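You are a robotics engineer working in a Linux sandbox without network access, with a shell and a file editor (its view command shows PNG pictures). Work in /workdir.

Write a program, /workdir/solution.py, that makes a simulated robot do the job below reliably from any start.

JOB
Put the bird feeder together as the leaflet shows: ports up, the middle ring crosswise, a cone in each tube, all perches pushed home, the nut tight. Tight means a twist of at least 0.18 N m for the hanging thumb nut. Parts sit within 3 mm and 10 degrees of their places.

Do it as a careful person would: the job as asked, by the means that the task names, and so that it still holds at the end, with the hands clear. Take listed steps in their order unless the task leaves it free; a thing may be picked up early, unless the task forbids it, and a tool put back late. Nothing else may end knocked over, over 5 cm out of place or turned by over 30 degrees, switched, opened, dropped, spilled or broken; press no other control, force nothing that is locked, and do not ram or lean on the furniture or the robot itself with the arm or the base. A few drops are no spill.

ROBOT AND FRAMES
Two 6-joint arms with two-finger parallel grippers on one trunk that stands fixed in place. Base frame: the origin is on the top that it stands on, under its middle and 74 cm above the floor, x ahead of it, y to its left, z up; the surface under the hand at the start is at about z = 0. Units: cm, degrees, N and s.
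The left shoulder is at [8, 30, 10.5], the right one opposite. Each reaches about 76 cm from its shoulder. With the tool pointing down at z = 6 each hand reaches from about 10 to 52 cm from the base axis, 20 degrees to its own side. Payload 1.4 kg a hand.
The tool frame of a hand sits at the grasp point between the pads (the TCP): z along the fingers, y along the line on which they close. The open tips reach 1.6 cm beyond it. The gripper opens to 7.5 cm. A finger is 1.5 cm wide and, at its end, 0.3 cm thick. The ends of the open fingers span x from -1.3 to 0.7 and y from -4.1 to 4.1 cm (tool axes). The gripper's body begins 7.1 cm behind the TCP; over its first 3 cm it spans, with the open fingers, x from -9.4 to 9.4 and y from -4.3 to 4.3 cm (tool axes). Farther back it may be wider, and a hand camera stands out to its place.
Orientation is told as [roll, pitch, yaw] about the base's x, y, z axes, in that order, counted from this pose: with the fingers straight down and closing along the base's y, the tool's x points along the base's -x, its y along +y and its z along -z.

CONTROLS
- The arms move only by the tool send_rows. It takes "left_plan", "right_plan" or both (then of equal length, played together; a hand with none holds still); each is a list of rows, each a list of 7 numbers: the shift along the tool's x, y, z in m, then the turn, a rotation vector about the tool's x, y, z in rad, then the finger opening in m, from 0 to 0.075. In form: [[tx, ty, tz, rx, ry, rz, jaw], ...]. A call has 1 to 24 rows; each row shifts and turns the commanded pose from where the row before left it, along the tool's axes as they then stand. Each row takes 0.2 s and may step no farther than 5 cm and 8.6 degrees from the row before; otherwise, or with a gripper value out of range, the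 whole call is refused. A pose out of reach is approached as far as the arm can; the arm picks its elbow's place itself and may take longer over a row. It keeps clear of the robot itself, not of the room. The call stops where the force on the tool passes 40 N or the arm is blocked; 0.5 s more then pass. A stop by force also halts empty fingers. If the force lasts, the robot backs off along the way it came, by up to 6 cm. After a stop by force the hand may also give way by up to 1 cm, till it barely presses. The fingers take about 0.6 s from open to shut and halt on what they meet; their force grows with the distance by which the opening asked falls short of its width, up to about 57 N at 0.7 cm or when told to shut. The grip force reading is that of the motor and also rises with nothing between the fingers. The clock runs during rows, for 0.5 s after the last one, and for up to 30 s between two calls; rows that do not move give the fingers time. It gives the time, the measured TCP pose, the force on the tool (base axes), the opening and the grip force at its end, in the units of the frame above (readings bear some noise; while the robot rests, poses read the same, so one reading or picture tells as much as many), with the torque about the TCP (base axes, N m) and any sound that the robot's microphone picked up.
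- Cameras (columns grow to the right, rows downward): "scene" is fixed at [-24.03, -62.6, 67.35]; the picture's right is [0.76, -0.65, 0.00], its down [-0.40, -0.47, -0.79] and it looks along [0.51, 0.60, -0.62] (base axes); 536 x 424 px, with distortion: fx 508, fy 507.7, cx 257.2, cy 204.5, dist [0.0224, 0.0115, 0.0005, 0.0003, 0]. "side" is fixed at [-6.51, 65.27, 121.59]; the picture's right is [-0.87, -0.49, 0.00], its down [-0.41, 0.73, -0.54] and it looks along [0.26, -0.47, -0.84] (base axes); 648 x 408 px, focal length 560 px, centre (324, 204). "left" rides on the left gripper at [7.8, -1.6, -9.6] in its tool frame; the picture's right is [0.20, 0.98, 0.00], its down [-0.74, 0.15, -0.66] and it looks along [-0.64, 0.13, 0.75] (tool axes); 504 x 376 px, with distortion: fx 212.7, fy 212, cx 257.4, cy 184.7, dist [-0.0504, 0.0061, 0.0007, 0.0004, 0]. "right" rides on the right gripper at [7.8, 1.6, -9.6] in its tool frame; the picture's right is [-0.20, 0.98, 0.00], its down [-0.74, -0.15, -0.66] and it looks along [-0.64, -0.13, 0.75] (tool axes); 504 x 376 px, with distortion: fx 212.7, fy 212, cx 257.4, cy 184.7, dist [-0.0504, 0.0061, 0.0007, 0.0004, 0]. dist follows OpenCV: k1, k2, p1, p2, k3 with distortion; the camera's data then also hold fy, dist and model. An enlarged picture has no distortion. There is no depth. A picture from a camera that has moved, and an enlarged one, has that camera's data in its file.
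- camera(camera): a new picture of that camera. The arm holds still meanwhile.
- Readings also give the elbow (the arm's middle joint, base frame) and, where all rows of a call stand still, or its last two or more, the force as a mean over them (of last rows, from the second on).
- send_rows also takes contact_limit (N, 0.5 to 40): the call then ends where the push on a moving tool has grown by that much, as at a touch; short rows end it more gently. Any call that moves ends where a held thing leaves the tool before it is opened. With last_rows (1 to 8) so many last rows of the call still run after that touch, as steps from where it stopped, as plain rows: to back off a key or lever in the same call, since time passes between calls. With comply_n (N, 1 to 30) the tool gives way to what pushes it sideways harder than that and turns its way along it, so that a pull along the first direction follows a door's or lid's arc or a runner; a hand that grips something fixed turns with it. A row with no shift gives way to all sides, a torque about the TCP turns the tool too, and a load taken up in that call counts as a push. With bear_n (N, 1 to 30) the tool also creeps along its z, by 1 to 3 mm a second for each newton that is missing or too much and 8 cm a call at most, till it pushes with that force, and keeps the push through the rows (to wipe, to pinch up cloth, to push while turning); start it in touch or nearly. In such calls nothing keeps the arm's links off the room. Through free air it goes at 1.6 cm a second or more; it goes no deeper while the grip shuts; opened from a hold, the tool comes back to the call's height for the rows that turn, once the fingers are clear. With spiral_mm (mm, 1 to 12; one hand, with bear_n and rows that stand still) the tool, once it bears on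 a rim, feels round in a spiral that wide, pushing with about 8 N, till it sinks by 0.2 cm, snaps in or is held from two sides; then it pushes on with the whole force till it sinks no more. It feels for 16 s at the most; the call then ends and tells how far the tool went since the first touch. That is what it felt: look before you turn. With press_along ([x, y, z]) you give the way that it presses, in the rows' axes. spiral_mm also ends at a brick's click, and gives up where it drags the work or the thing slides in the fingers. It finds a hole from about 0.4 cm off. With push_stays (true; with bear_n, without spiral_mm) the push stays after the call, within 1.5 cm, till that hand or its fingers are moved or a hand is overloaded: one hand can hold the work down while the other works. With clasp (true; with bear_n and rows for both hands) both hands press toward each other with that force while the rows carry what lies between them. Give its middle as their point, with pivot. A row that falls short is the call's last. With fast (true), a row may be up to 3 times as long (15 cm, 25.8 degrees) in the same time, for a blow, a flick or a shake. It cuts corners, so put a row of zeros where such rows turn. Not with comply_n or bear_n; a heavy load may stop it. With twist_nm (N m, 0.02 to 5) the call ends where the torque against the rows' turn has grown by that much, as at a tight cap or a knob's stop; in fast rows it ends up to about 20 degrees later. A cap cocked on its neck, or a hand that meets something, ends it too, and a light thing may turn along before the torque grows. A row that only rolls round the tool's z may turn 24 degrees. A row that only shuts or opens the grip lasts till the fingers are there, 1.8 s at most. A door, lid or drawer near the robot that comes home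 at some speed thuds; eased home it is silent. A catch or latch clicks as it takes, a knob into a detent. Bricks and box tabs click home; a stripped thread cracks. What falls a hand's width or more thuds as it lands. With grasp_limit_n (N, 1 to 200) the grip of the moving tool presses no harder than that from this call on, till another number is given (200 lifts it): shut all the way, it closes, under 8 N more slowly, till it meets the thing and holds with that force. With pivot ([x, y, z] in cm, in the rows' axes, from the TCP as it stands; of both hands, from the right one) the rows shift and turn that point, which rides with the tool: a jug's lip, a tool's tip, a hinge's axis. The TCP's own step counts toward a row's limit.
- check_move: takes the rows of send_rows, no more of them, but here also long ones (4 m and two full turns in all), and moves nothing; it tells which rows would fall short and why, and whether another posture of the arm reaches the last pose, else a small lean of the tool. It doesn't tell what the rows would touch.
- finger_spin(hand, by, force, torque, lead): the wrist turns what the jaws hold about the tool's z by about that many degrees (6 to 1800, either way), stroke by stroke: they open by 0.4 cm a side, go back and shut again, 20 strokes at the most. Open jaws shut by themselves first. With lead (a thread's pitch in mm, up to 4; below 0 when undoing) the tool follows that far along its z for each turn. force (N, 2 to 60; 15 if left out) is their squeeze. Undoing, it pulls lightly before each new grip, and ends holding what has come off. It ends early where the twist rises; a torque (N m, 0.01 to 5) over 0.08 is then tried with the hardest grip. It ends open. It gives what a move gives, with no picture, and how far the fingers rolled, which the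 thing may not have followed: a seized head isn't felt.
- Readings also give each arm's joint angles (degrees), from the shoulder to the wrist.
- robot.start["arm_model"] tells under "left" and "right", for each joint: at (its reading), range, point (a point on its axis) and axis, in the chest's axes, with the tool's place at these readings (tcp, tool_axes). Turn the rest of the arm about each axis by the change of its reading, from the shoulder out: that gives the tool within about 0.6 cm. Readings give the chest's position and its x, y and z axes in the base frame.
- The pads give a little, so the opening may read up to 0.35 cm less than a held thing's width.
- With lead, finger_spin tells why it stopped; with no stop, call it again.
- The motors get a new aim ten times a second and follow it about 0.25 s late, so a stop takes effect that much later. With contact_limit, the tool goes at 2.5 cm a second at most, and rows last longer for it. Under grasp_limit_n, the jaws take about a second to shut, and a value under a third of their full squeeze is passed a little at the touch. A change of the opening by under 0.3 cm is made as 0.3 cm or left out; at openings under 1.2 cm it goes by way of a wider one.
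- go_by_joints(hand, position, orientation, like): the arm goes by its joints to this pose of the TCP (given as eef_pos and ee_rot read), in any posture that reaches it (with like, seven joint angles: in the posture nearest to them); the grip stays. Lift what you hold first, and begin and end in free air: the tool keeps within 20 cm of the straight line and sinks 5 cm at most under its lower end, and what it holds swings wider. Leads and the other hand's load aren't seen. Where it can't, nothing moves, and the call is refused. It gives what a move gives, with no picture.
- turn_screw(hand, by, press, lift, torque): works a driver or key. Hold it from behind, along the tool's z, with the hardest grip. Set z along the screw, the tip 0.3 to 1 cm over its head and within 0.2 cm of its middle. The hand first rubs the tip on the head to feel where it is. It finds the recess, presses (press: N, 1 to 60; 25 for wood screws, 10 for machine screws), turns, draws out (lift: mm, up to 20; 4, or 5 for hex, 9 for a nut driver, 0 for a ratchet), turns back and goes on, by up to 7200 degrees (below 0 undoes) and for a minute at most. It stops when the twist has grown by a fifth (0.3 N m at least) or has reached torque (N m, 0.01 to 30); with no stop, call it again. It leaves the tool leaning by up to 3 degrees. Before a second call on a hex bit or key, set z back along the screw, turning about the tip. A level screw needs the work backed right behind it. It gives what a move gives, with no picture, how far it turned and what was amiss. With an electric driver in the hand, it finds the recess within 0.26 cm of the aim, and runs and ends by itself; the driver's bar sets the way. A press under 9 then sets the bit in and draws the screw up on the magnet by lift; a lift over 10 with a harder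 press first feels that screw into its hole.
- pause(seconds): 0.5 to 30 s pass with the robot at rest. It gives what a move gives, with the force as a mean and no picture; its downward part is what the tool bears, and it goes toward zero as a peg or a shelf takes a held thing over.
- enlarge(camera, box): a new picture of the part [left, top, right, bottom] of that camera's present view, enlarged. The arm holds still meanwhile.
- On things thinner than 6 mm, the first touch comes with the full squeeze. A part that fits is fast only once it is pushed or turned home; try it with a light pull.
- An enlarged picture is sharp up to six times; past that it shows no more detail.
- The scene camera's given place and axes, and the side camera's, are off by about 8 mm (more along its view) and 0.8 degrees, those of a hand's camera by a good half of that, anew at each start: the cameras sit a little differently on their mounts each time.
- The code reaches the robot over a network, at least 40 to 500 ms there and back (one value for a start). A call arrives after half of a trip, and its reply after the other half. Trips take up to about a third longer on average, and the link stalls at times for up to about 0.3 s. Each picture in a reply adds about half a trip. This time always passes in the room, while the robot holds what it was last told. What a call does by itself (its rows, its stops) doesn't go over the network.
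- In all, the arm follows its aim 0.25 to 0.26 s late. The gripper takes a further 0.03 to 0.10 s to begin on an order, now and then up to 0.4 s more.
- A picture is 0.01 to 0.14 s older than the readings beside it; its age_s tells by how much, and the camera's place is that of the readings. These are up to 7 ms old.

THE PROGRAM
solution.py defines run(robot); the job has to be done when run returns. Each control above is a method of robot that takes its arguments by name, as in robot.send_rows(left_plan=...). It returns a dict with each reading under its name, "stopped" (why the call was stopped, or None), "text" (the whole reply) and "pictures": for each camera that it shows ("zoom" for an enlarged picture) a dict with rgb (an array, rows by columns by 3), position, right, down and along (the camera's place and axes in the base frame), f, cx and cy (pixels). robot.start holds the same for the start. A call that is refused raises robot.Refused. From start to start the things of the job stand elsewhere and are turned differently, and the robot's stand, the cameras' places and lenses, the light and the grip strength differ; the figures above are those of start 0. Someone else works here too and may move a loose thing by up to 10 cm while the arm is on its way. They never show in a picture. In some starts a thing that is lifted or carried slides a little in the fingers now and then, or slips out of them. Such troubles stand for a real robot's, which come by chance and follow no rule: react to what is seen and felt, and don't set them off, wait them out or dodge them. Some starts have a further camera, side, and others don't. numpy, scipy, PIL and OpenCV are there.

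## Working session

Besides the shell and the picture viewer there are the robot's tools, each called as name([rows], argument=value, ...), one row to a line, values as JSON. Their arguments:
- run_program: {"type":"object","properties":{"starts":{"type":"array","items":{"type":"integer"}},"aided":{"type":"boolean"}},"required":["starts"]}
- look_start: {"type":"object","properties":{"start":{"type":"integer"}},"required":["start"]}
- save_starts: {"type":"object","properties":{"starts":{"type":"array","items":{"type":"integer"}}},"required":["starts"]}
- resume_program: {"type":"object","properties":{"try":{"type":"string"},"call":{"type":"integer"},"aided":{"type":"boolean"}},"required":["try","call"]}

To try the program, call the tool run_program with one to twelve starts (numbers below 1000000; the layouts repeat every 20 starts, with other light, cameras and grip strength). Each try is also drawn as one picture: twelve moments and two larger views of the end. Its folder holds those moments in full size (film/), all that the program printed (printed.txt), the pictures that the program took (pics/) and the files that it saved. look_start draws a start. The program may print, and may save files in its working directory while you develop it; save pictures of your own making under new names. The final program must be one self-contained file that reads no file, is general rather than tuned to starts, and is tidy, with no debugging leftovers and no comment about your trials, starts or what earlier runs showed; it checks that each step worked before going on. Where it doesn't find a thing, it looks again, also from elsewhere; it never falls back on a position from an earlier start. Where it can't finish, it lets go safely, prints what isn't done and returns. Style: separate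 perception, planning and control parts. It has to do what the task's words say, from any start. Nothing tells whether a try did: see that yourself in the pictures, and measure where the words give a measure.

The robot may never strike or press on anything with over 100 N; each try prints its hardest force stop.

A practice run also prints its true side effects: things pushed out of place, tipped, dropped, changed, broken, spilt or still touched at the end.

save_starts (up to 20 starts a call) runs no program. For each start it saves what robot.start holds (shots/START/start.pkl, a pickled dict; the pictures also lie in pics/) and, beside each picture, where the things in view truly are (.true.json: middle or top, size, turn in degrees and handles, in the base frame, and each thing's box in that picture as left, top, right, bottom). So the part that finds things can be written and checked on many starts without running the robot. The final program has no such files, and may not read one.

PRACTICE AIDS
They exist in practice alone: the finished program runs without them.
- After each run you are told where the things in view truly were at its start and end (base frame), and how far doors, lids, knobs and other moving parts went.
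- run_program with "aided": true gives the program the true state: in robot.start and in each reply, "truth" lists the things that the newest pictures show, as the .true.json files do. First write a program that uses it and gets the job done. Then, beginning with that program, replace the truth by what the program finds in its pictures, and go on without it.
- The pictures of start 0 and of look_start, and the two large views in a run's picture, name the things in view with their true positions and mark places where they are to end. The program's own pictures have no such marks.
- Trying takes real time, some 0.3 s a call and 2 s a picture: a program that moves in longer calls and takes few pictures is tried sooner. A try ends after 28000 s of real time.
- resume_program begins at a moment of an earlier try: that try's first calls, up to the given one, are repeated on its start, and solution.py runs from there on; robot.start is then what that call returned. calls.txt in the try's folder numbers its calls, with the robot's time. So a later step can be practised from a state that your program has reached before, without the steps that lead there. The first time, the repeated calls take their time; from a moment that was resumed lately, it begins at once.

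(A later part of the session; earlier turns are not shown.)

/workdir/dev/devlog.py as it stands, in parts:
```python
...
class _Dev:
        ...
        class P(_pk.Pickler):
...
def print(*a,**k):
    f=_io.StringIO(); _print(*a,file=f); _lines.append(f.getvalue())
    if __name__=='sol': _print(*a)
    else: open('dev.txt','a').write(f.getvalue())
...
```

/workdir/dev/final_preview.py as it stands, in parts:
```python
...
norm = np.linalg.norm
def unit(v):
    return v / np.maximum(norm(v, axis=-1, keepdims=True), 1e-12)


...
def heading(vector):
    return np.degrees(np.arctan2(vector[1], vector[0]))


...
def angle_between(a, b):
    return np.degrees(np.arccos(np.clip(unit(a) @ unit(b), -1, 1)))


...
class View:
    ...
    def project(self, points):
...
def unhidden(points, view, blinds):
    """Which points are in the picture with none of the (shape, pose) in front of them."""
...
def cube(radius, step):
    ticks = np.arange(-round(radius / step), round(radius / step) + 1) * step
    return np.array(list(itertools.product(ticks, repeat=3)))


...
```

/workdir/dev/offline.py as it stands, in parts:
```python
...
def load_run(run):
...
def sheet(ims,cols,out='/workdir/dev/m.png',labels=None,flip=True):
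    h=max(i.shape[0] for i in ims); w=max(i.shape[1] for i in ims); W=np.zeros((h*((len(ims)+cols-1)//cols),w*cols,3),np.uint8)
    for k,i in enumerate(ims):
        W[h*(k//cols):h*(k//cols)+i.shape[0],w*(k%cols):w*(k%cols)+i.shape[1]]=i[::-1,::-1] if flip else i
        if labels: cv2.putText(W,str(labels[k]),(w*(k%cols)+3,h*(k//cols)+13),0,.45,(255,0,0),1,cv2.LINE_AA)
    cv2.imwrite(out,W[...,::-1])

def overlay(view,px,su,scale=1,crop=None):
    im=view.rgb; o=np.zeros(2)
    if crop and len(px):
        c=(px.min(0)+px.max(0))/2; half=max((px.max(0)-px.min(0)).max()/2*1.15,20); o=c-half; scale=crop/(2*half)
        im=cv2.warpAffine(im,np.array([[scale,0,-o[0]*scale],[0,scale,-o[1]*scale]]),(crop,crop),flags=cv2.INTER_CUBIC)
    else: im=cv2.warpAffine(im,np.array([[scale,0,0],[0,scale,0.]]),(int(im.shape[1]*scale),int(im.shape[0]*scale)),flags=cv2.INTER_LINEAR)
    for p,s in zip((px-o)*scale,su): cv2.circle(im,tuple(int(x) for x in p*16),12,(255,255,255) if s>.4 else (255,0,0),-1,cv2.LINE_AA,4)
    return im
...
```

run_program(starts=[179,180,181,182,183,184,185,186,187,188,189,190], aided=false)

```text
start 179: the program ran to its end; ended at 2731 s after 1631 calls; force stops 0; side effects: none; picture: runs/043_start179/film.png
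truly, at the start (base frame, cm): bird feeder base middle [26.0, -3.0, 12.4], turned -90.0 degrees; port ring middle [39.1, 35.5, 1.9], turned -91.0 degrees; yellow seed cone middle [39.0, 17.9, 1.7], turned -91.0 degrees; clear seed tube middle [39.0, 25.3, 2.3], turned -91.0 degrees; wooden perch middle [26.6, -27.3, 2.0], turned -90.0 degrees; wooden perch middle [26.6, -39.7, 2.0], turned -90.0 degrees; port ring middle [29.1, 35.6, 1.9], turned -91.0 degrees; yellow seed cone middle [29.0, 18.0, 1.7], turned -91.0 degrees; clear seed tube middle [29.0, 25.4, 2.3], turned -91.0 degrees; wooden perch middle [21.6, -27.3, 2.0], turned -90.0 degrees; wooden perch middle [21.6, -39.7, 2.0], turned -90.0 degrees; port ring middle [19.1, 35.7, 1.9], turned -91.0 degrees; yellow seed cone middle [19.0, 18.1, 1.7], turned -91.0 degrees; clear seed tube middle [19.0, 25.5, 2.3], turned -91.0 degrees; wooden perch middle [16.6, -27.3, 2.0], turned -90.0 degrees; wooden perch middle [16.6, -39.7, 2.0], turned -90.0 degrees
truly, at the end (base frame, cm): bird feeder base middle [26.1, -2.9, 12.4], turned -89.0 degrees; port ring middle [26.1, -2.9, 9.1], turned 90.0 degrees; yellow seed cone middle [26.1, -2.9, 5.7], turned 151.0 degrees; clear seed tube middle [26.1, -2.9, 6.3], turned -79.0 degrees; wooden perch middle [26.2, 3.1, 8.5], turned 89.0 degrees; wooden perch middle [20.1, -2.8, 2.9], turned 179.0 degrees; port ring middle [26.1, -2.9, 3.5], turned -1.0 degrees; yellow seed cone middle [26.2, -2.9, 11.3], turned -167.0 degrees; clear seed tube middle [26.2, -2.9, 17.5], turned -92.0 degrees; wooden perch middle [32.2, -3.0, 2.9], turned -1.0 degrees; wooden perch middle [26.1, -9.0, 8.5], turned 89.0 degrees; port ring middle [26.2, -2.9, 14.7], turned 178.0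 degrees; yellow seed cone middle [26.1, -2.9, 16.9], turned -51.0 degrees; clear seed tube middle [26.1, -2.9, 11.9], turned -131.0 degrees; wooden perch middle [32.2, -3.1, 14.1], turned 178.0 degrees; wooden perch middle [20.1, -2.7, 14.1], turned 178.0 degrees
== call 1616 step15 t=2706 real 5956
 0.06 -0.22 -0.01] []
   stack [ 0.01 -0.07  0.11  0.33 -0.01  1.23] 0.53
== call 1616 step15 t=2706 real 5956
END step 15
real 5983 cpu 685 calls 1631 pics 530

start 180: the program ran to its end; ended at 2589 s after 1747 calls; force stops 0; side effects: none; picture: runs/043_start180/film.png
truly, at the start (base frame, cm): bird feeder base middle [31.0, -3.0, 12.4], turned -90.0 degrees; port ring middle [44.1, 35.0, 1.9], turned -90.0 degrees; yellow seed cone middle [44.1, 17.4, 1.7], turned -90.0 degrees; clear seed tube middle [44.1, 24.8, 2.3], turned -90.0 degrees; wooden perch middle [30.4, -27.3, 2.0], turned -90.0 degrees; wooden perch middle [30.4, -39.7, 2.0], turned -90.0 degrees; port ring middle [34.1, 35.0, 1.9], turned -90.0 degrees; yellow seed cone middle [34.1, 17.4, 1.7], turned -90.0 degrees; clear seed tube middle [34.1, 24.8, 2.3], turned -90.0 degrees; wooden perch middle [25.4, -27.3, 2.0], turned -90.0 degrees; wooden perch middle [25.4, -39.7, 2.0], turned -90.0 degrees; port ring middle [24.1, 35.0, 1.9], turned -90.0 degrees; yellow seed cone middle [24.1, 17.4, 1.7], turned -90.0 degrees; clear seed tube middle [24.1, 24.8, 2.3], turned -90.0 degrees; wooden perch middle [20.4, -27.3, 2.0], turned -90.0 degrees; wooden perch middle [20.4, -39.7, 2.0], turned -90.0 degrees
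truly, at the end (base frame, cm): bird feeder base middle [31.3, -2.6, 12.4], turned -94.0 degrees; port ring middle [31.3, -2.6, 9.1], turned -93.0 degrees; yellow seed cone middle [31.3, -2.6, 11.3], turned -158.0 degrees; clear seed tube middle [31.3, -2.6, 6.3], turned -119.0 degrees; wooden perch middle [37.3, -3.0, 14.1], turned -4.0 degrees; wooden perch middle [25.2, -2.2, 14.1], turned 177.0 degrees; port ring middle [31.3, -2.6, 3.5], turned 178.0 degrees; yellow seed cone middle [31.3, -2.6, 5.7], turned 170.0 degrees; clear seed tube middle [31.2, -2.6, 17.5], turned -88.0 degrees; wooden perch middle [37.4, -2.9, 2.9], turned 177.0 degrees; wooden perch middle [25.3, -2.4, 3.0], turned 178.0 degrees; port ring middle [31.2, -2.6, 14.7], turned 176.0 degrees; yellow seed cone middle [31.3, -2.6, 16.9], turned -171.0 degrees; clear seed tube middle [31.3, -2.6, 11.9], turned 179.0 degrees; wooden perch middle [31.0, -8.6, 8.5], turned 87.0 degrees; wooden perch middle [31.6, 3.4, 8.5], turned 87.0 degrees
== call 1729 step15 t=2561 real 5520
!! 1217 the washer isn't where it was
 0.04 -0.11 -0.04] []
   stack [ 0.07 -0.05 -0.08  0.18 -0.37  1.12] 0.60
== call 1729 step15 t=2561 real 5520
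END step 15
real 5550 cpu 682 calls 1747 pics 568

start 181: the program ran to its end; ended at 3764 s after 2664 calls; force stops 0; side effects: none; picture: runs/043_start181/film.png
truly, at the start (base frame, cm): bird feeder base middle [31.0, -8.0, 12.4], turned -90.0 degrees; port ring middle [43.2, 30.2, 1.9], turned -92.0 degrees; yellow seed cone middle [42.7, 12.6, 1.7], turned -92.0 degrees; clear seed tube middle [42.9, 20.0, 2.3], turned -92.0 degrees; wooden perch middle [32.8, -36.6, 2.0], turned -96.0 degrees; wooden perch middle [31.5, -48.9, 2.0], turned -96.0 degrees; port ring middle [33.2, 30.5, 1.9], turned -92.0 degrees; yellow seed cone middle [32.7, 12.9, 1.7], turned -92.0 degrees; clear seed tube middle [32.9, 20.3, 2.3], turned -92.0 degrees; wooden perch middle [27.8, -36.1, 2.0], turned -96.0 degrees; wooden perch middle [26.5, -48.4, 2.0], turned -96.0 degrees; port ring middle [23.2, 30.8, 1.9], turned -92.0 degrees; yellow seed cone middle [22.7, 13.2, 1.7], turned -92.0 degrees; clear seed tube middle [22.9, 20.6, 2.3], turned -92.0 degrees; wooden perch middle [22.8, -35.6, 2.0], turned -96.0 degrees; wooden perch middle [21.6, -47.9, 2.0], turned -96.0 degrees
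truly, at the end (base frame, cm): bird feeder base middle [31.1, -8.0, 12.4], turned -91.0 degrees; port ring middle [31.1, -8.0, 14.7], turned -5.0 degrees; yellow seed cone middle [31.1, -8.1, 11.3], turned -170.0 degrees; clear seed tube middle [31.1, -8.1, 6.3], turned -70.0 degrees; wooden perch middle [37.1, -8.7, 2.9], turned -6.0 degrees; wooden perch middle [37.1, -8.6, 14.1], turned -5.0 degrees; port ring middle [31.1, -8.0, 3.5], turned 174.0 degrees; yellow seed cone middle [31.0, -8.0, 5.7], turned -176.0 degrees; clear seed tube middle [31.1, -8.0, 11.9], turned -78.0 degrees; wooden perch middle [25.1, -7.4, 2.9], turned 174.0 degrees; wooden perch middle [25.1, -7.5, 14.1], turned 175.0 degrees; port ring middle [31.1, -8.0, 9.1], turned -95.0 degrees; yellow seed cone middle [31.0, -8.1, 16.9], turned -165.0 degrees; clear seed tube middle [31.1, -8.0, 17.5], turned -173.0 degrees; wooden perch middle [30.5, -14.0, 8.5], turned -95.0 degrees; wooden perch middle [31.6, -2.0, 8.6], turned 84.0 degrees
== call 2655 trouble t=3754 real 6169
!! 2083 the nut isn't where it was
!! 2291 the nut isn't where it was
!! 2655 the nut isn't where it was
!! GAVE UP the nut isn't where it was
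 ! 2655 the nut isn't where it was
== call 2655 trouble t=3754 real 6169
!! GAVE UP the nut isn't where it was
END step 13
real 6177 cpu 972 calls 2664 pics 926

start 182: the program ran to its end; ended at 3147 s after 1896 calls; force stops 0; side effects: none; picture: runs/043_start182/film.png
truly, at the start (base frame, cm): bird feeder base middle [26.0, -8.0, 12.4], turned -90.0 degrees; port ring middle [38.4, 31.2, 1.9], turned -88.0 degrees; yellow seed cone middle [38.9, 13.6, 1.7], turned -88.0 degrees; clear seed tube middle [38.7, 21.0, 2.3], turned -88.0 degrees; wooden perch middle [26.6, -32.3, 2.0], turned -90.0 degrees; wooden perch middle [26.6, -44.7, 2.0], turned -90.0 degrees; port ring middle [28.4, 31.0, 1.9], turned -88.0 degrees; yellow seed cone middle [28.9, 13.4, 1.7], turned -88.0 degrees; clear seed tube middle [28.7, 20.8, 2.3], turned -88.0 degrees; wooden perch middle [21.6, -32.3, 2.0], turned -90.0 degrees; wooden perch middle [21.6, -44.7, 2.0], turned -90.0 degrees; port ring middle [18.4, 30.7, 1.9], turned -88.0 degrees; yellow seed cone middle [18.9, 13.1, 1.7], turned -88.0 degrees; clear seed tube middle [18.7, 20.5, 2.3], turned -88.0 degrees; wooden perch middle [16.6, -32.3, 2.0], turned -90.0 degrees; wooden perch middle [16.6, -44.7, 2.0], turned -90.0 degrees
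truly, at the end (base frame, cm): bird feeder base middle [27.1, -7.0, 12.4], turned -118.0 degrees; port ring middle [27.1, -7.0, 9.1], turned 59.0 degrees; yellow seed cone middle [27.1, -7.1, 5.7], turned 140.0 degrees; clear seed tube middle [27.2, -7.0, 6.3], turned -110.0 degrees; wooden perch middle [21.9, -3.9, 2.9], turned 149.0 degrees; wooden perch middle [32.3, -10.2, 14.1], turned -31.0 degrees; port ring middle [27.1, -7.0, 3.5], turned -30.0 degrees; yellow seed cone middle [27.1, -7.0, 11.3], turned 146.0 degrees; clear seed tube middle [27.1, -7.0, 11.9], turned -89.0 degrees; wooden perch middle [32.3, -10.1, 2.9], turned -31.0 degrees; wooden perch middle [24.0, -12.2, 8.5], turned -121.0 degrees; port ring middle [27.1, -7.0, 14.7], turned -31.0 degrees; yellow seed cone middle [27.1, -7.0, 16.9], turned -176.0 degrees; clear seed tube middle [27.1, -7.0, 17.5], turned -177.0 degrees; wooden perch middle [22.0, -3.9, 14.1], turned 148.0 degrees; wooden perch middle [30.3, -1.8, 8.5], turned 59.0 degrees
== call 1881 step15 t=3122 real 6596
!! 1166 the right arm was stopped: stopped in row 4 (right hand): the held thing left the tool; the commanded
 0.11  0.01] []
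   stack [  0.9   -0.24   0.04   0.06   0.07 -21.09] 0.49
== call 1881 step15 t=3122 real 6596
END step 15
real 6619 cpu 735 calls 1896 pics 622

start 183: the program ran to its end; ended at 112 s after 108 calls; force stops 0; side effects: none; picture: runs/043_start183/film.png
truly, at the start (base frame, cm): bird feeder base middle [26.0, -3.0, 12.4], turned -90.0 degrees; port ring middle [38.4, 35.8, 1.9], turned -88.0 degrees; yellow seed cone middle [38.9, 18.2, 1.7], turned -88.0 degrees; clear seed tube middle [38.7, 25.6, 2.3], turned -88.0 degrees; wooden perch middle [26.6, -27.3, 2.0], turned -90.0 degrees; wooden perch middle [26.6, -39.7, 2.0], turned -90.0 degrees; port ring middle [28.5, 35.5, 1.9], turned -88.0 degrees; yellow seed cone middle [28.9, 17.9, 1.7], turned -88.0 degrees; clear seed tube middle [28.7, 25.3, 2.3], turned -88.0 degrees; wooden perch middle [21.6, -27.3, 2.0], turned -90.0 degrees; wooden perch middle [21.6, -39.7, 2.0], turned -90.0 degrees; port ring middle [18.5, 35.2, 1.9], turned -88.0 degrees; yellow seed cone middle [18.9, 17.6, 1.7], turned -88.0 degrees; clear seed tube middle [18.7, 25.0, 2.3], turned -88.0 degrees; wooden perch middle [16.6, -27.3, 2.0], turned -90.0 degrees; wooden perch middle [16.6, -39.7, 2.0], turned -90.0 degrees
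truly, at the end (base frame, cm): bird feeder base middle [26.0, -3.0, 12.4], turned -90.0 degrees; port ring middle [38.4, 35.8, 1.9], turned -88.0 degrees; yellow seed cone middle [38.9, 18.2, 1.7], turned -88.0 degrees; clear seed tube middle [38.7, 25.6, 2.3], turned -88.0 degrees; wooden perch middle [26.6, -27.3, 2.0], turned -90.0 degrees; wooden perch middle [26.6, -39.7, 2.0], turned -90.0 degrees; port ring middle [28.5, 35.5, 1.9], turned -88.0 degrees; yellow seed cone middle [28.9, 17.9, 1.7], turned -88.0 degrees; clear seed tube middle [28.7, 25.3, 2.3], turned -88.0 degrees; wooden perch middle [21.6, -27.3, 2.0], turned -90.0 degrees; wooden perch middle [21.6, -39.7, 2.0], turned -90.0 degrees; port ring middle [18.5, 35.2, 1.9], turned -88.0 degrees; yellow seed cone middle [18.9, 17.6, 1.7], turned -88.0 degrees; clear seed tube middle [18.7, 25.0, 2.3], turned -88.0 degrees; wooden perch middle [16.6, -27.3, 2.0], turned -90.0 degrees; wooden perch middle [16.6, -39.7, 2.0], turned -90.0 degrees
== call 108 trouble t=110 real 151
!! 72 the base is nowhere to be seen
!! 90 the base is nowhere to be seen
!! 108 the base is nowhere to be seen
!! GAVE UP the base is nowhere to be seen
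 ne.held_by(arm), NO_PUSH
                     ^^^^^^^^^^^^^^^^^^
AttributeError: 'NoneType' object has no attribute 'held_by'

real 151 cpu 5 calls 108 pics 72

start 184: the program ran to its end; ended at 2484 s after 1810 calls; force stops 0; side effects: none; picture: runs/043_start184/film.png
truly, at the start (base frame, cm): bird feeder base middle [26.0, -3.0, 12.4], turned -90.0 degrees; port ring middle [38.5, 36.2, 1.9], turned -91.0 degrees; yellow seed cone middle [38.3, 18.6, 1.7], turned -91.0 degrees; clear seed tube middle [38.4, 26.0, 2.3], turned -91.0 degrees; wooden perch middle [26.6, -27.3, 2.0], turned -90.0 degrees; wooden perch middle [26.6, -39.7, 2.0], turned -90.0 degrees; port ring middle [28.5, 36.4, 1.9], turned -91.0 degrees; yellow seed cone middle [28.3, 18.8, 1.7], turned -91.0 degrees; clear seed tube middle [28.4, 26.2, 2.3], turned -91.0 degrees; wooden perch middle [21.6, -27.3, 2.0], turned -90.0 degrees; wooden perch middle [21.6, -39.7, 2.0], turned -90.0 degrees; port ring middle [18.5, 36.5, 1.9], turned -91.0 degrees; yellow seed cone middle [18.3, 18.9, 1.7], turned -91.0 degrees; clear seed tube middle [18.4, 26.3, 2.3], turned -91.0 degrees; wooden perch middle [16.6, -27.3, 2.0], turned -90.0 degrees; wooden perch middle [16.6, -39.7, 2.0], turned -90.0 degrees
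truly, at the end (base frame, cm): bird feeder base middle [26.6, -2.5, 12.4], turned -99.0 degrees; port ring middle [26.6, -2.4, 9.1], turned -99.0 degrees; yellow seed cone middle [26.6, -2.5, 5.7], turned 156.0 degrees; clear seed tube middle [26.6, -2.5, 6.3], turned -92.0 degrees; wooden perch middle [20.6, -1.5, 3.0], turned -9.0 degrees; wooden perch middle [32.6, -3.5, 14.1], turned 170.0 degrees; port ring middle [26.6, -2.5, 3.5], turned 171.0 degrees; yellow seed cone middle [26.6, -2.5, 11.3], turned 157.0 degrees; clear seed tube middle [26.6, -2.5, 17.5], turned -103.0 degrees; wooden perch middle [27.6, 3.5, 8.5], turned 80.0 degrees; wooden perch middle [32.5, -3.4, 2.9], turned -9.0 degrees; port ring middle [26.6, -2.5, 14.7], turned -10.0 degrees; yellow seed cone middle [26.6, -2.5, 16.9], turned -120.0 degrees; clear seed tube middle [26.6, -2.5, 11.9], turned -152.0 degrees; wooden perch middle [20.6, -1.5, 14.1], turned -10.0 degrees; wooden perch middle [25.6, -8.4, 8.5], turned -100.0 degrees
== call 1793 step15 t=2461 real 5703
!! 1314 the right arm was stopped: stopped in row 4 (right hand): the held thing left the tool; the commanded
 0.13 -0.07 -0.06] []
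   stack [ 0.06 -0.04  0.06  0.08 -0.14  0.08] 0.46
== call 1793 step15 t=2461 real 5703
END step 15
real 5729 cpu 783 calls 1810 pics 599

start 185: the program ran to its end; ended at 3071 s after 1638 calls; force stops 0; side effects: none; picture: runs/043_start185/film.png
truly, at the start (base frame, cm): bird feeder base middle [26.0, -3.0, 12.4], turned -90.0 degrees; port ring middle [39.5, 34.7, 1.9], turned -90.0 degrees; yellow seed cone middle [39.5, 17.1, 1.7], turned -90.0 degrees; clear seed tube middle [39.5, 24.5, 2.3], turned -90.0 degrees; wooden perch middle [26.6, -27.3, 2.0], turned -90.0 degrees; wooden perch middle [26.6, -39.7, 2.0], turned -90.0 degrees; port ring middle [29.5, 34.7, 1.9], turned -90.0 degrees; yellow seed cone middle [29.5, 17.1, 1.7], turned -90.0 degrees; clear seed tube middle [29.5, 24.5, 2.3], turned -90.0 degrees; wooden perch middle [21.6, -27.3, 2.0], turned -90.0 degrees; wooden perch middle [21.6, -39.7, 2.0], turned -90.0 degrees; port ring middle [19.5, 34.7, 1.9], turned -90.0 degrees; yellow seed cone middle [19.5, 17.1, 1.7], turned -90.0 degrees; clear seed tube middle [19.5, 24.5, 2.3], turned -90.0 degrees; wooden perch middle [16.6, -27.3, 2.0], turned -90.0 degrees; wooden perch middle [16.6, -39.7, 2.0], turned -90.0 degrees
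truly, at the end (base frame, cm): bird feeder base middle [26.4, -3.0, 12.4], turned -91.0 degrees; port ring middle [26.4, -3.0, 9.1], turned 90.0 degrees; yellow seed cone middle [26.4, -3.1, 16.9], turned -171.0 degrees; clear seed tube middle [26.4, -3.0, 6.3], turned -83.0 degrees; wooden perch middle [26.4, 3.0, 8.5], turned -90.0 degrees; wooden perch middle [26.4, -9.1, 8.5], turned -90.0 degrees; port ring middle [26.4, -3.1, 3.5], turned 180.0 degrees; yellow seed cone middle [26.4, -3.1, 5.7], turned 174.0 degrees; clear seed tube middle [26.4, -3.1, 11.9], turned -169.0 degrees; wooden perch middle [20.4, -3.1, 2.9], turned 0.0 degrees; wooden perch middle [32.5, -3.1, 2.9], turned 180.0 degrees; port ring middle [26.3, -3.1, 14.7], turned -1.0 degrees; yellow seed cone middle [26.4, -3.0, 11.3], turned -158.0 degrees; clear seed tube middle [26.3, -3.1, 17.5], turned -137.0 degrees; wooden perch middle [20.3, -3.0, 14.1], turned -1.0 degrees; wooden perch middle [32.4, -3.2, 14.1], turned -1.0 degrees
== call 1621 step15 t=3037 real 6346
 0.13 -0.24  0.03] []
   stack [ 0.   -0.06  0.01  0.19 -0.38  0.11] 0.54
== call 1621 step15 t=3037 real 6346
END step 15
real 6381 cpu 660 calls 1638 pics 546

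start 186: the program ran to its end; ended at 2666 s after 1874 calls; force stops 0; side effects: none; picture: runs/043_start186/film.png
truly, at the start (base frame, cm): bird feeder base middle [26.0, -3.0, 12.4], turned -90.0 degrees; port ring middle [39.1, 34.7, 1.9], turned -90.0 degrees; yellow seed cone middle [39.0, 17.1, 1.7], turned -90.0 degrees; clear seed tube middle [39.1, 24.5, 2.3], turned -90.0 degrees; wooden perch middle [26.6, -27.3, 2.0], turned -90.0 degrees; wooden perch middle [26.6, -39.7, 2.0], turned -90.0 degrees; port ring middle [29.1, 34.7, 1.9], turned -90.0 degrees; yellow seed cone middle [29.0, 17.1, 1.7], turned -90.0 degrees; clear seed tube middle [29.1, 24.5, 2.3], turned -90.0 degrees; wooden perch middle [21.6, -27.3, 2.0], turned -90.0 degrees; wooden perch middle [21.6, -39.7, 2.0], turned -90.0 degrees; port ring middle [19.1, 34.7, 1.9], turned -90.0 degrees; yellow seed cone middle [19.0, 17.1, 1.7], turned -90.0 degrees; clear seed tube middle [19.1, 24.5, 2.3], turned -90.0 degrees; wooden perch middle [16.6, -27.3, 2.0], turned -90.0 degrees; wooden perch middle [16.6, -39.7, 2.0], turned -90.0 degrees
truly, at the end (base frame, cm): bird feeder base middle [26.7, -2.2, 12.4], turned -101.0 degrees; port ring middle [26.7, -2.2, 9.1], turned -103.0 degrees; yellow seed cone middle [26.7, -2.2, 5.7], turned 153.0 degrees; clear seed tube middle [26.7, -2.2, 6.3], turned -139.0 degrees; wooden perch middle [20.8, -0.9, 14.1], turned -13.0 degrees; wooden perch middle [28.0, 3.7, 8.5], turned -103.0 degrees; port ring middle [26.7, -2.2, 3.5], turned -12.0 degrees; yellow seed cone middle [26.7, -2.2, 11.3], turned 165.0 degrees; clear seed tube middle [26.7, -2.2, 17.5], turned -99.0 degrees; wooden perch middle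 [25.4, -8.1, 8.5], turned -103.0 degrees; wooden perch middle [20.8, -0.9, 2.9], turned 167.0 degrees; port ring middle [26.7, -2.2, 14.7], turned 168.0 degrees; yellow seed cone middle [26.7, -2.2, 16.9], turned -44.0 degrees; clear seed tube middle [26.7, -2.2, 11.9], turned -137.0 degrees; wooden perch middle [32.6, -3.5, 14.1], turned 167.0 degrees; wooden perch middle [32.6, -3.5, 2.9], turned -13.0 degrees
== call 1855 step15 t=2644 real 6072
!! 856 the ring isn't where it was
!! 1034 the left arm was stopped: stopped in row 1 (left hand): the held thing left the tool; the commanded po
 0.13 -0.15 -0.15] []
   stack [ 0.14 -0.08 -0.17  0.14 -0.25  1.12] 0.55
== call 1855 step15 t=2644 real 6072
END step 15
real 6096 cpu 799 calls 1874 pics 615

start 187: the program ran to its end; ended at 2663 s after 1657 calls; force stops 0; side effects: none; picture: runs/043_start187/film.png
truly, at the start (base frame, cm): bird feeder base middle [31.0, -3.0, 12.4], turned -90.0 degrees; port ring middle [44.5, 34.7, 1.9], turned -90.0 degrees; yellow seed cone middle [44.5, 17.1, 1.7], turned -90.0 degrees; clear seed tube middle [44.5, 24.5, 2.3], turned -90.0 degrees; wooden perch middle [31.6, -27.3, 2.0], turned -90.0 degrees; wooden perch middle [31.6, -39.7, 2.0], turned -90.0 degrees; port ring middle [34.5, 34.7, 1.9], turned -90.0 degrees; yellow seed cone middle [34.5, 17.1, 1.7], turned -90.0 degrees; clear seed tube middle [34.5, 24.5, 2.3], turned -90.0 degrees; wooden perch middle [26.6, -27.3, 2.0], turned -90.0 degrees; wooden perch middle [26.6, -39.7, 2.0], turned -90.0 degrees; port ring middle [24.5, 34.7, 1.9], turned -90.0 degrees; yellow seed cone middle [24.5, 17.1, 1.7], turned -90.0 degrees; clear seed tube middle [24.5, 24.5, 2.3], turned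 -90.0 degrees; wooden perch middle [21.6, -27.3, 2.0], turned -90.0 degrees; wooden perch middle [21.6, -39.7, 2.0], turned -90.0 degrees
truly, at the end (base frame, cm): bird feeder base middle [31.1, -1.9, 12.4], turned -111.0 degrees; port ring middle [31.1, -1.9, 14.7], turned 159.0 degrees; yellow seed cone middle [31.1, -1.9, 11.3], turned 159.0 degrees; clear seed tube middle [31.1, -1.9, 6.3], turned -87.0 degrees; wooden perch middle [25.5, 0.3, 14.1], turned 159.0 degrees; wooden perch middle [33.4, 3.7, 8.5], turned -113.0 degrees; port ring middle [31.1, -1.9, 3.5], turned -22.0 degrees; yellow seed cone middle [31.1, -1.9, 5.7], turned 157.0 degrees; clear seed tube middle [31.1, -1.9, 11.9], turned -81.0 degrees; wooden perch middle [25.5, 0.4, 2.9], turned 158.0 degrees; wooden perch middle [36.8, -4.2, 3.0], turned -22.0 degrees; port ring middle [31.1, -1.9, 9.1], turned -113.0 degrees; yellow seed cone middle [31.2, -1.9, 16.9], turned 178.0 degrees; clear seed tube middle [31.1, -1.9, 17.5], turned 163.0 degrees; wooden perch middle [36.8, -4.1, 14.1], turned -21.0 degrees; wooden perch middle [28.8, -7.5, 8.5], turned -113.0 degrees
== call 1642 step15 t=2639 real 5744
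!! 462 the tube didn't go over the rod
 0.07 -0.07] []
   stack [  0.08   0.69   0.09   0.16   0.15 -15.11] 0.55
== call 1642 step15 t=2639 real 5744
END step 15
real 5768 cpu 693 calls 1657 pics 555

start 188: the program ran to its end; ended at 2605 s after 1699 calls; force stops 0; side effects: none; picture: runs/043_start188/film.png
truly, at the start (base frame, cm): bird feeder base middle [26.0, -3.0, 12.4], turned -90.0 degrees; port ring middle [39.5, 34.7, 1.9], turned -90.0 degrees; yellow seed cone middle [39.5, 17.1, 1.7], turned -90.0 degrees; clear seed tube middle [39.5, 24.5, 2.3], turned -90.0 degrees; wooden perch middle [27.9, -31.7, 2.0], turned -94.0 degrees; wooden perch middle [27.0, -44.0, 2.0], turned -94.0 degrees; port ring middle [29.5, 34.7, 1.9], turned -90.0 degrees; yellow seed cone middle [29.5, 17.1, 1.7], turned -90.0 degrees; clear seed tube middle [29.5, 24.5, 2.3], turned -90.0 degrees; wooden perch middle [22.9, -31.3, 2.0], turned -94.0 degrees; wooden perch middle [22.0, -43.7, 2.0], turned -94.0 degrees; port ring middle [19.5, 34.7, 1.9], turned -90.0 degrees; yellow seed cone middle [19.5, 17.1, 1.7], turned -90.0 degrees; clear seed tube middle [19.5, 24.5, 2.3], turned -90.0 degrees; wooden perch middle [17.9, -30.9, 2.0], turned -94.0 degrees; wooden perch middle [17.0, -43.3, 2.0], turned -94.0 degrees
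truly, at the end (base frame, cm): bird feeder base middle [27.1, -3.1, 12.4], turned -99.0 degrees; port ring middle [27.1, -3.0, 9.1], turned 78.0 degrees; yellow seed cone middle [27.1, -3.0, 5.7], turned -151.0 degrees; clear seed tube middle [27.1, -3.1, 6.3], turned -82.0 degrees; wooden perch middle [25.9, -9.0, 8.5], turned 78.0 degrees; wooden perch middle [28.3, 2.9, 8.5], turned 78.0 degrees; port ring middle [27.1, -3.1, 3.5], turned -10.0 degrees; yellow seed cone middle [27.1, -3.1, 11.3], turned 162.0 degrees; clear seed tube middle [27.1, -3.0, 11.9], turned -81.0 degrees; wooden perch middle [21.1, -1.9, 3.0], turned -11.0 degrees; wooden perch middle [33.0, -4.2, 2.9], turned -11.0 degrees; port ring middle [27.1, -3.0, 14.7], turned 168.0 degrees; yellow seed cone middle [27.1, -3.0, 16.9], turned -169.0 degrees; clear seed tube middle [27.1, -3.0, 17.5], turned -133.0 degrees; wooden perch middle [33.1, -4.2, 14.1], turned -11.0 degrees; wooden perch middle [21.2, -1.8, 14.1], turned 168.0 degrees
== call 1682 step15 t=2580 real 5756
!! 656 no free way for the left arm
 0.16 -0.16 -0.02] []
   stack [ 0.23  0.09 -0.12 -0.01 -0.03 -3.04] 0.53
== call 1682 step15 t=2580 real 5756
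END step 15
real 5785 cpu 727 calls 1699 pics 551

start 189: the program ran to its end; ended at 2864 s after 1652 calls; force stops 0; side effects: none; picture: runs/043_start189/film.png
truly, at the start (base frame, cm): bird feeder base middle [31.0, -8.0, 12.4], turned -90.0 degrees; port ring middle [42.0, 31.2, 1.9], turned -90.0 degrees; yellow seed cone middle [42.2, 13.6, 1.7], turned -90.0 degrees; clear seed tube middle [42.1, 21.0, 2.3], turned -90.0 degrees; wooden perch middle [31.0, -34.6, 2.0], turned -95.0 degrees; wooden perch middle [30.0, -47.0, 2.0], turned -95.0 degrees; port ring middle [32.0, 31.1, 1.9], turned -90.0 degrees; yellow seed cone middle [32.2, 13.5, 1.7], turned -90.0 degrees; clear seed tube middle [32.1, 20.9, 2.3], turned -90.0 degrees; wooden perch middle [26.1, -34.2, 2.0], turned -95.0 degrees; wooden perch middle [25.0, -46.6, 2.0], turned -95.0 degrees; port ring middle [22.0, 31.0, 1.9], turned -90.0 degrees; yellow seed cone middle [22.2, 13.4, 1.7], turned -90.0 degrees; clear seed tube middle [22.1, 20.8, 2.3], turned -90.0 degrees; wooden perch middle [21.1, -33.8, 2.0], turned -95.0 degrees; wooden perch middle [20.1, -46.2, 2.0], turned -95.0 degrees
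truly, at the end (base frame, cm): bird feeder base middle [31.0, -8.2, 12.4], turned -88.0 degrees; port ring middle [31.0, -8.3, 9.1], turned -91.0 degrees; yellow seed cone middle [31.0, -8.2, 5.7], turned 153.0 degrees; clear seed tube middle [31.0, -8.2, 6.3], turned -84.0 degrees; wooden perch middle [37.1, -8.3, 2.9], turned -1.0 degrees; wooden perch middle [31.2, -2.2, 8.5], turned 89.0 degrees; port ring middle [31.0, -8.2, 3.5], turned -1.0 degrees; yellow seed cone middle [31.0, -8.3, 11.3], turned 180.0 degrees; clear seed tube middle [31.0, -8.3, 11.9], turned -72.0 degrees; wooden perch middle [25.0, -8.2, 3.0], turned -1.0 degrees; wooden perch middle [25.0, -8.1, 14.1], turned 178.0 degrees; port ring middle [31.1, -8.3, 14.7], turned -1.0 degrees; yellow seed cone middle [31.0, -8.3, 16.9], turned -142.0 degrees; clear seed tube middle [31.0, -8.3, 17.5], turned -68.0 degrees; wooden perch middle [30.9, -14.3, 8.5], turned 88.0 degrees; wooden perch middle [37.1, -8.4, 14.1], turned -2.0 degrees
== call 1627 step15 t=2817 real 5994
 0.06 -0.13 -0.02] []
   stack [ 0.01 -0.13  0.07  0.48 -0.1   0.14] 0.53
== call 1627 step15 t=2817 real 5994
END step 15
real 6052 cpu 690 calls 1652 pics 535

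start 190: the program ran to its end; ended at 2377 s after 1710 calls; force stops 0; side effects: none; picture: runs/043_start190/film.png
truly, at the start (base frame, cm): bird feeder base middle [26.0, -3.0, 12.4], turned -90.0 degrees; port ring middle [39.5, 34.7, 1.9], turned -90.0 degrees; yellow seed cone middle [39.5, 17.1, 1.7], turned -90.0 degrees; clear seed tube middle [39.5, 24.5, 2.3], turned -90.0 degrees; wooden perch middle [26.6, -27.3, 2.0], turned -90.0 degrees; wooden perch middle [26.6, -39.7, 2.0], turned -90.0 degrees; port ring middle [29.5, 34.7, 1.9], turned -90.0 degrees; yellow seed cone middle [29.5, 17.1, 1.7], turned -90.0 degrees; clear seed tube middle [29.5, 24.5, 2.3], turned -90.0 degrees; wooden perch middle [21.6, -27.3, 2.0], turned -90.0 degrees; wooden perch middle [21.6, -39.7, 2.0], turned -90.0 degrees; port ring middle [19.5, 34.7, 1.9], turned -90.0 degrees; yellow seed cone middle [19.5, 17.1, 1.7], turned -90.0 degrees; clear seed tube middle [19.5, 24.5, 2.3], turned -90.0 degrees; wooden perch middle [16.6, -27.3, 2.0], turned -90.0 degrees; wooden perch middle [16.6, -39.7, 2.0], turned -90.0 degrees
truly, at the end (base frame, cm): bird feeder base middle [26.9, -3.3, 12.4], turned -109.0 degrees; port ring middle [26.9, -3.3, 9.1], turned 70.0 degrees; yellow seed cone middle [26.9, -3.3, 5.7], turned 167.0 degrees; clear seed tube middle [26.9, -3.3, 6.3], turned -98.0 degrees; wooden perch middle [32.5, -5.4, 14.1], turned -21.0 degrees; wooden perch middle [29.0, 2.4, 8.5], turned 70.0 degrees; port ring middle [26.9, -3.3, 3.5], turned 160.0 degrees; yellow seed cone middle [26.9, -3.3, 11.3], turned 146.0 degrees; clear seed tube middle [26.9, -3.3, 17.5], turned -112.0 degrees; wooden perch middle [21.2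, -1.3, 2.9], turned -20.0 degrees; wooden perch middle [32.6, -5.4, 2.9], turned -20.0 degrees; port ring middle [26.9, -3.3, 14.7], turned -20.0 degrees; yellow seed cone middle [26.9, -3.3, 16.9], turned -76.0 degrees; clear seed tube middle [26.9, -3.3, 11.9], turned -157.0 degrees; wooden perch middle [21.2, -1.2, 14.1], turned -20.0 degrees; wooden perch middle [24.8, -9.0, 8.5], turned -110.0 degrees
== call 1685 step15 t=2344 real 5537
 0.1  -0.03] []
   stack [  1.18   0.66  -0.07   0.33   0.29 -21.98] 0.51
== call 1685 step15 t=2344 real 5537
END step 15
real 5573 cpu 750 calls 1710 pics 545
```

```bash
cd /workdir; head -8 runs/043_start183/dev.txt; ls runs/043_start183 runs/043_start183/pics | head -30; sed -n '/step13/,$p' runs/043_start181/dev.txt | grep -v "climb\|lying\|perch?" | cut -c1-220 | head -90; grep -h "^dish" runs/04[0123]*/dev.txt | awk '{printf "%.2f ",$2}'
```

```text
dish 0.31854105
dish 0.32096544
dish 0.3005885
!! 18 the base is nowhere to be seen
== call 18 trouble t=17 real 28
dish 0.29823107
dish 0.32016975
dish 0.34435648
runs/043_start183:
calls.txt
dev.txt
film
film.png
log.pkl
pics
printed.txt
solution.py
views.bin

runs/043_start183/pics:
000_left.json
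000_left.png
000_right.json
000_right.png
000_scene.json
000_scene.png
000_side.json
000_side.png
003_scene.json
003_scene.png
004_side.json
004_side.png
005_left.json
005_left.png
006_right.json
006_right.png
010_scene.json
010_scene.png
== call 1337 step13 t=1908 real 4039
   resting [(-43, 0.65, 0.6), (137, 0.52, 0.0)]
   ways 147 1.0 left -54
   handiest left 0.0 -54
   fetch right 0.85
   held nut [ 0.04 -0.03  0.08 -0.05  0.72 -0.28] 0.65/0.75 2.64
   held nut [ 0.02  0.01 -0.02  0.25 -0.21  0.03] 0.68/0.73 2.64
   down 0.5 -0.8 [0.03 0.09 0.04]
   down 0.25 -0.7 [0.06 0.06 0.18]
   down 0.05 4.9 [-0.    0.08  0.38]
   down -0.1 5.4 [-0.07  0.07  0.43]
   resting [(23, 0.7, 0.64), (-158, 0.55, 0.02)]
   ways 147 0.99 left -54
   handiest left 0.96 -54
   held nut [-0.05  0.02  0.07 -0.41  0.13  0.04] 0.75/0.55 2.67
   [1402] left stopped in row 4 (left hand): the held thing left the tool; the commanded pose is now the measured one
!! 1403 the left arm was stopped: stopped in row 4 (left hand): the held thing left the tool; the commanded pose is now the measured one
== call 1403 trouble t=2036 real 4225
   stack [ 0.02  0.02  0.04  0.14 -0.   -0.18] 0.50
   yaw [32.09 -8.14  0.04] 0.5 []
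  seek nut 0.50/0.59(33.3 17.3 1.33; 1.00)
   lost []
   resting [('up', 0.33, 0.26), ('up', 0.26, 0.3)]
!! 1566 the nut isn't where it was
== call 1566 trouble t=2259 real 4486
   stack [-0.08 -0.01 -0.02  0.38  0.11  0.17] 0.45
   yaw [32.01 -8.15 -0.02] 0.45 []
  seek nut 0.34/0.58(33.2 17.1 1.34; 1.00)
   lost []
   resting [(173, 0.35, 0.16), (-7, 0.32, 0.01)]
   ways 147 0.98 right 36
   handiest right 0.33 24
!! 1748 the nut isn't where it was
== call 1748 trouble t=2531 real 4805
   stack [-0.02 -0.1  -0.01  0.17  0.09  0.16] 0.50
   yaw [31.99 -8.25 -0.01] 0.5 []
  seek nut 
  seek nut 0.23/0.52(33.4 17.2 1.38; 0.85)
   lost ['nut']
  seek nut 0.34/0.52(33.2 17.2 1.22; 1.00)
   lost []
   resting [('up', 0.4, 0.2), ('up', 0.31, 0.49)]
!! 2083 the nut isn't where it was
== call 2083 trouble t=2974 real 5283
   stack [-0.03  0.04  0.03  0.2   0.1  -0.82] 0.49
   yaw [31.96 -8.2   0.03] 0.49 []
  seek nut 0.19/0.59(33.2 17.3 1.24; 1.00)
  seek nut 0.26/0.57(33.3 17.3 1.60; 0.93)
   lost []
   resting [(143, 0.37, 0.09), (-38, 0.34, 0.16)]
!! 2291 the nut isn't where it was
== call 2291 trouble t=3258 real 5602
   stack [ 0.09 -0.02  0.05  0.26  0.2   0.11] 0.41
   yaw [32.05 -8.22  0.05] 0.41 []
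  seek nut 
  seek nut 
   lost ['nut']
  seek nut 0.24/0.62(33.3 17.2 1.11; 1.00)
  seek nut 0.26/0.61(33.3 17.4 1.73; 0.76)
   lost []
   resting [(143, 0.47, 0.02), (-38, 0.45, 0.13)]
   ways 147 0.99 left -54
   handiest left 0.73 -60
!! 2655 the nut isn't where it was
== call 2655 trouble t=3754 real 6169
!! GAVE UP the nut isn't where it was
END step 13
real 6177 cpu 972 calls 2664 pics 926
0.84 0.83 0.90 0.84 0.65 0.72 0.88 0.89 0.90 0.85 0.80 0.91 0.60 0.76 0.60 0.90 0.58 0.87 0.87 0.88 0.71 0.83 0.91 0.87 0.79 0.88 0.85 0.85 0.85 0.83 0.92 0.82 0.61 0.86 0.59 0.87 0.77 0.80 0.92 0.84 0.92 0.87 0.90 0.90 0.65 0.87 0.68 0.91 0.86 0.91 0.82 0.93 0.89 0.87 0.55 0.87 0.83 0.89 0.57 0.85 0.90 0.83 0.91 0.93 0.90 0.86 0.90 0.91 0.91 0.93 0.90 0.90 0.90 0.93 0.72 0.93 0.87 0.95 0.49 0.86 0.32 0.32 0.30 0.30 0.32 0.34 0.34 0.30 0.34 0.33 0.34 0.33 0.33 0.34 0.33 0.34 0.33 0.33 0.69 0.85 0.67 0.88 0.82 0.89 0.87 0.85 0.91 0.92 0.86 0.86 0.85 0.81 
```

```bash
cd /workdir/dev; cat > t158.py <<'E'
from offline import *
from PIL import Image
fs=sorted(glob.glob('/workdir/runs/043_start183/pics/*.png'))[:4]; print(fs)
sheet([np.array(Image.open(f).convert('RGB')) for f in fs],2,flip=False)
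E
python3 t158.py
```

```text
['/workdir/runs/043_start183/pics/000_left.png', '/workdir/runs/043_start183/pics/000_right.png', '/workdir/runs/043_start183/pics/000_scene.png', '/workdir/runs/043_start183/pics/000_side.png']
```

View /workdir/dev/m.png

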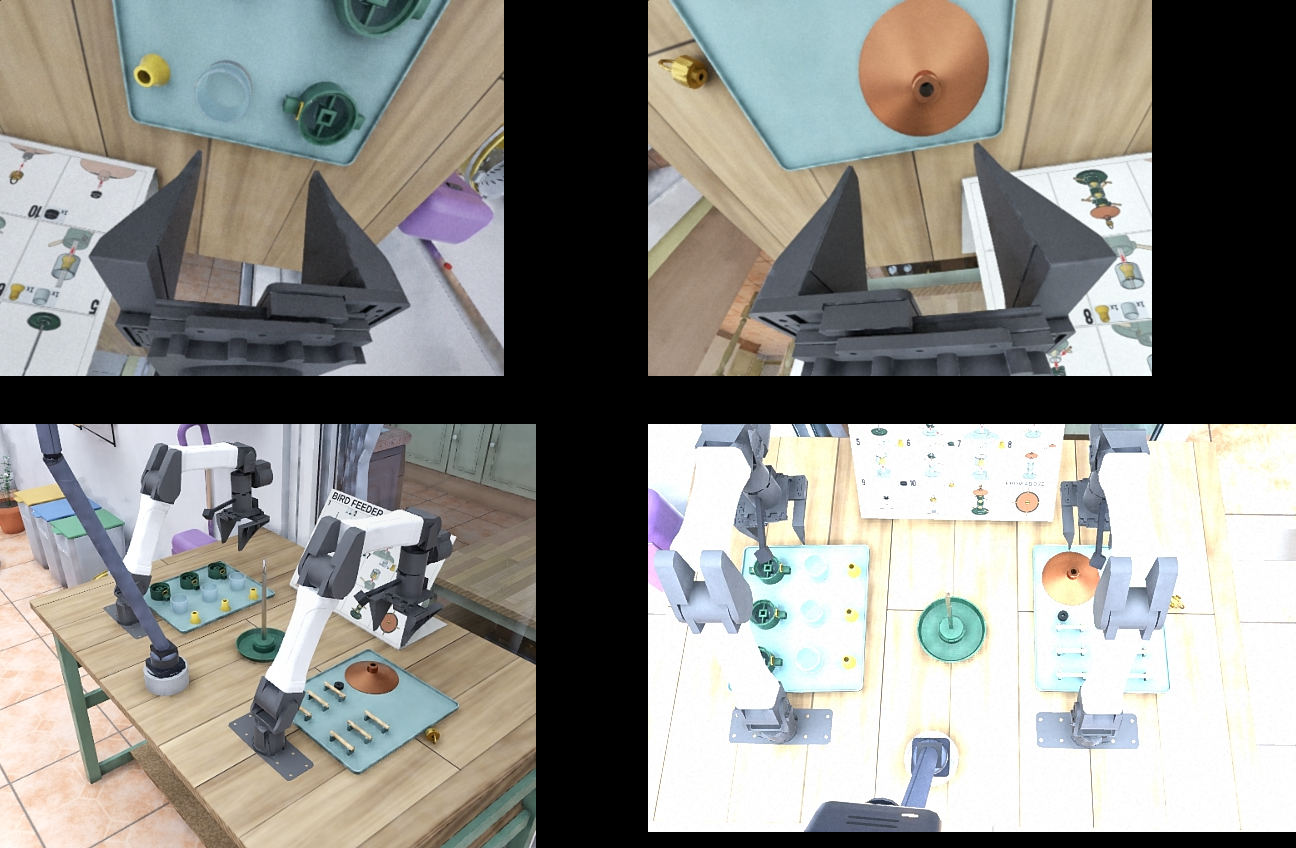

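```bash
cd /workdir/dev; ls ../shots | tr '\n' ' '; cat > t159.py <<'E'
from offline import *
L=load_run('/workdir/runs/043_start181'); P=np.array([33.3,17.3,1.3])
V=[v for v in L['views'] if v.call>1403 and v.h!='fixed' and v.focal[0]>300 and unhidden(P[None],v,v.blinds)[0]]
V=sorted(V,key=lambda v:norm(P-v.eye)/v.focal[0])[:12]; ims=[]
for v in V:
    px=v.project(P+2.6*unit(cube(1,1)[[4,10,12,14,16,22]])); ims.append(overlay(v,px,np.ones(len(px)),crop=260))
sheet(ims,6,labels=['%d az%d el%d'%(v.call,heading(v.eye-P),90-angle_between(v.eye-P,Z)) for v in V],flip=False)
E
python3 t159.py
```

```text
0 1 10 11 12 13 14 15 16 17 18 19 2 3 4 5 6 7 8 9 
```

View /workdir/dev/m.png

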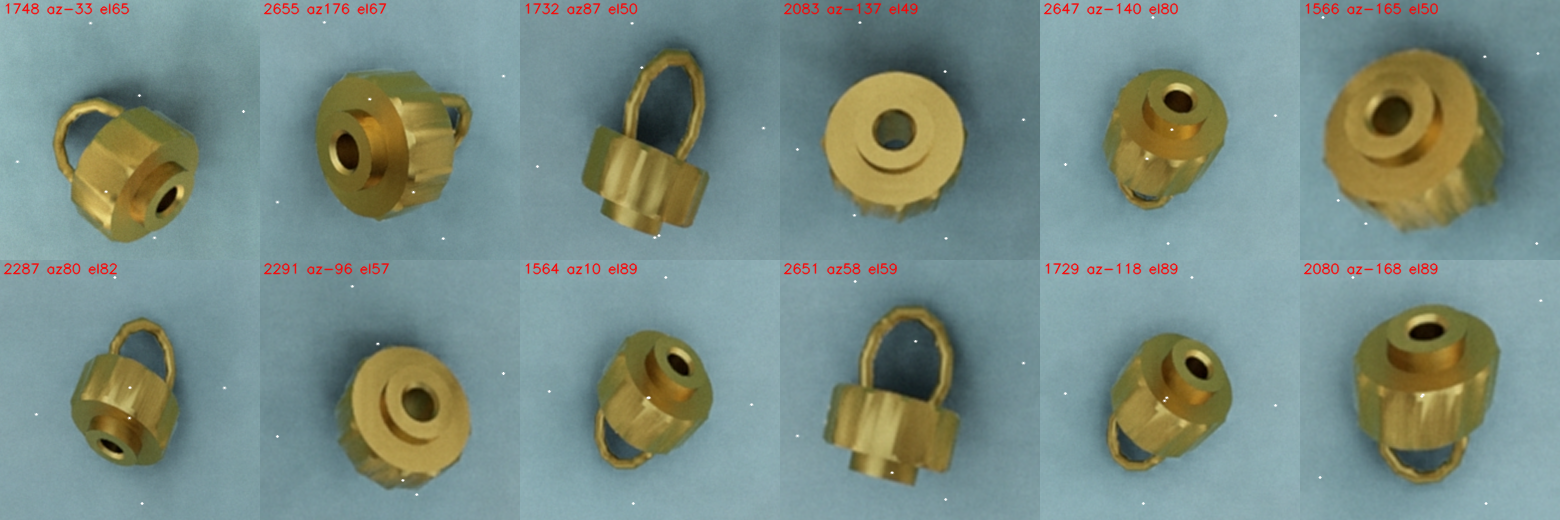

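save_starts(starts=[500,501,502,503,504,505,506,507,508,509,510,511,512,513,514,515,516,517,518,519])

```text
shots/500: start.pkl, pics/000_scene.true.json, pics/000_right.true.json, pics/000_left.true.json, pics/000_side.true.json
shots/501: start.pkl, pics/000_scene.true.json, pics/000_right.true.json, pics/000_left.true.json, pics/000_side.true.json
shots/502: start.pkl, pics/000_scene.true.json, pics/000_right.true.json, pics/000_left.true.json, pics/000_side.true.json
shots/503: start.pkl, pics/000_scene.true.json, pics/000_right.true.json, pics/000_left.true.json, pics/000_side.true.json
shots/504: start.pkl, pics/000_scene.true.json, pics/000_right.true.json, pics/000_left.true.json, pics/000_side.true.json
shots/505: start.pkl, pics/000_scene.true.json, pics/000_right.true.json, pics/000_left.true.json, pics/000_side.true.json
shots/506: start.pkl, pics/000_scene.true.json, pics/000_right.true.json, pics/000_left.true.json, pics/000_side.true.json
shots/507: start.pkl, pics/000_scene.true.json, pics/000_right.true.json, pics/000_left.true.json, pics/000_side.true.json
shots/508: start.pkl, pics/000_scene.true.json, pics/000_right.true.json, pics/000_left.true.json, pics/000_side.true.json
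shots/509: start.pkl, pics/000_scene.true.json, pics/000_right.true.json, pics/000_left.true.json, pics/000_side.true.json
shots/510: start.pkl, pics/000_scene.true.json, pics/000_right.true.json, pics/000_left.true.json, pics/000_side.true.json
shots/511: start.pkl, pics/000_scene.true.json, pics/000_right.true.json, pics/000_left.true.json, pics/000_side.true.json
shots/512: start.pkl, pics/000_scene.true.json, pics/000_right.true.json, pics/000_left.true.json, pics/000_side.true.json
shots/513: start.pkl, pics/000_scene.true.json, pics/000_right.true.json, pics/000_left.true.json, pics/000_side.true.json
shots/514: start.pkl, pics/000_scene.true.json, pics/000_right.true.json, pics/000_left.true.json, pics/000_side.true.json
shots/515: start.pkl, pics/000_scene.true.json, pics/000_right.true.json, pics/000_left.true.json, pics/000_side.true.json
shots/516: start.pkl, pics/000_scene.true.json, pics/000_right.true.json, pics/000_left.true.json, pics/000_side.true.json
shots/517: start.pkl, pics/000_scene.true.json, pics/000_right.true.json, pics/000_left.true.json, pics/000_side.true.json
shots/518: start.pkl, pics/000_scene.true.json, pics/000_right.true.json, pics/000_left.true.json, pics/000_side.true.json
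shots/519: start.pkl, pics/000_scene.true.json, pics/000_right.true.json, pics/000_left.true.json, pics/000_side.true.json
```

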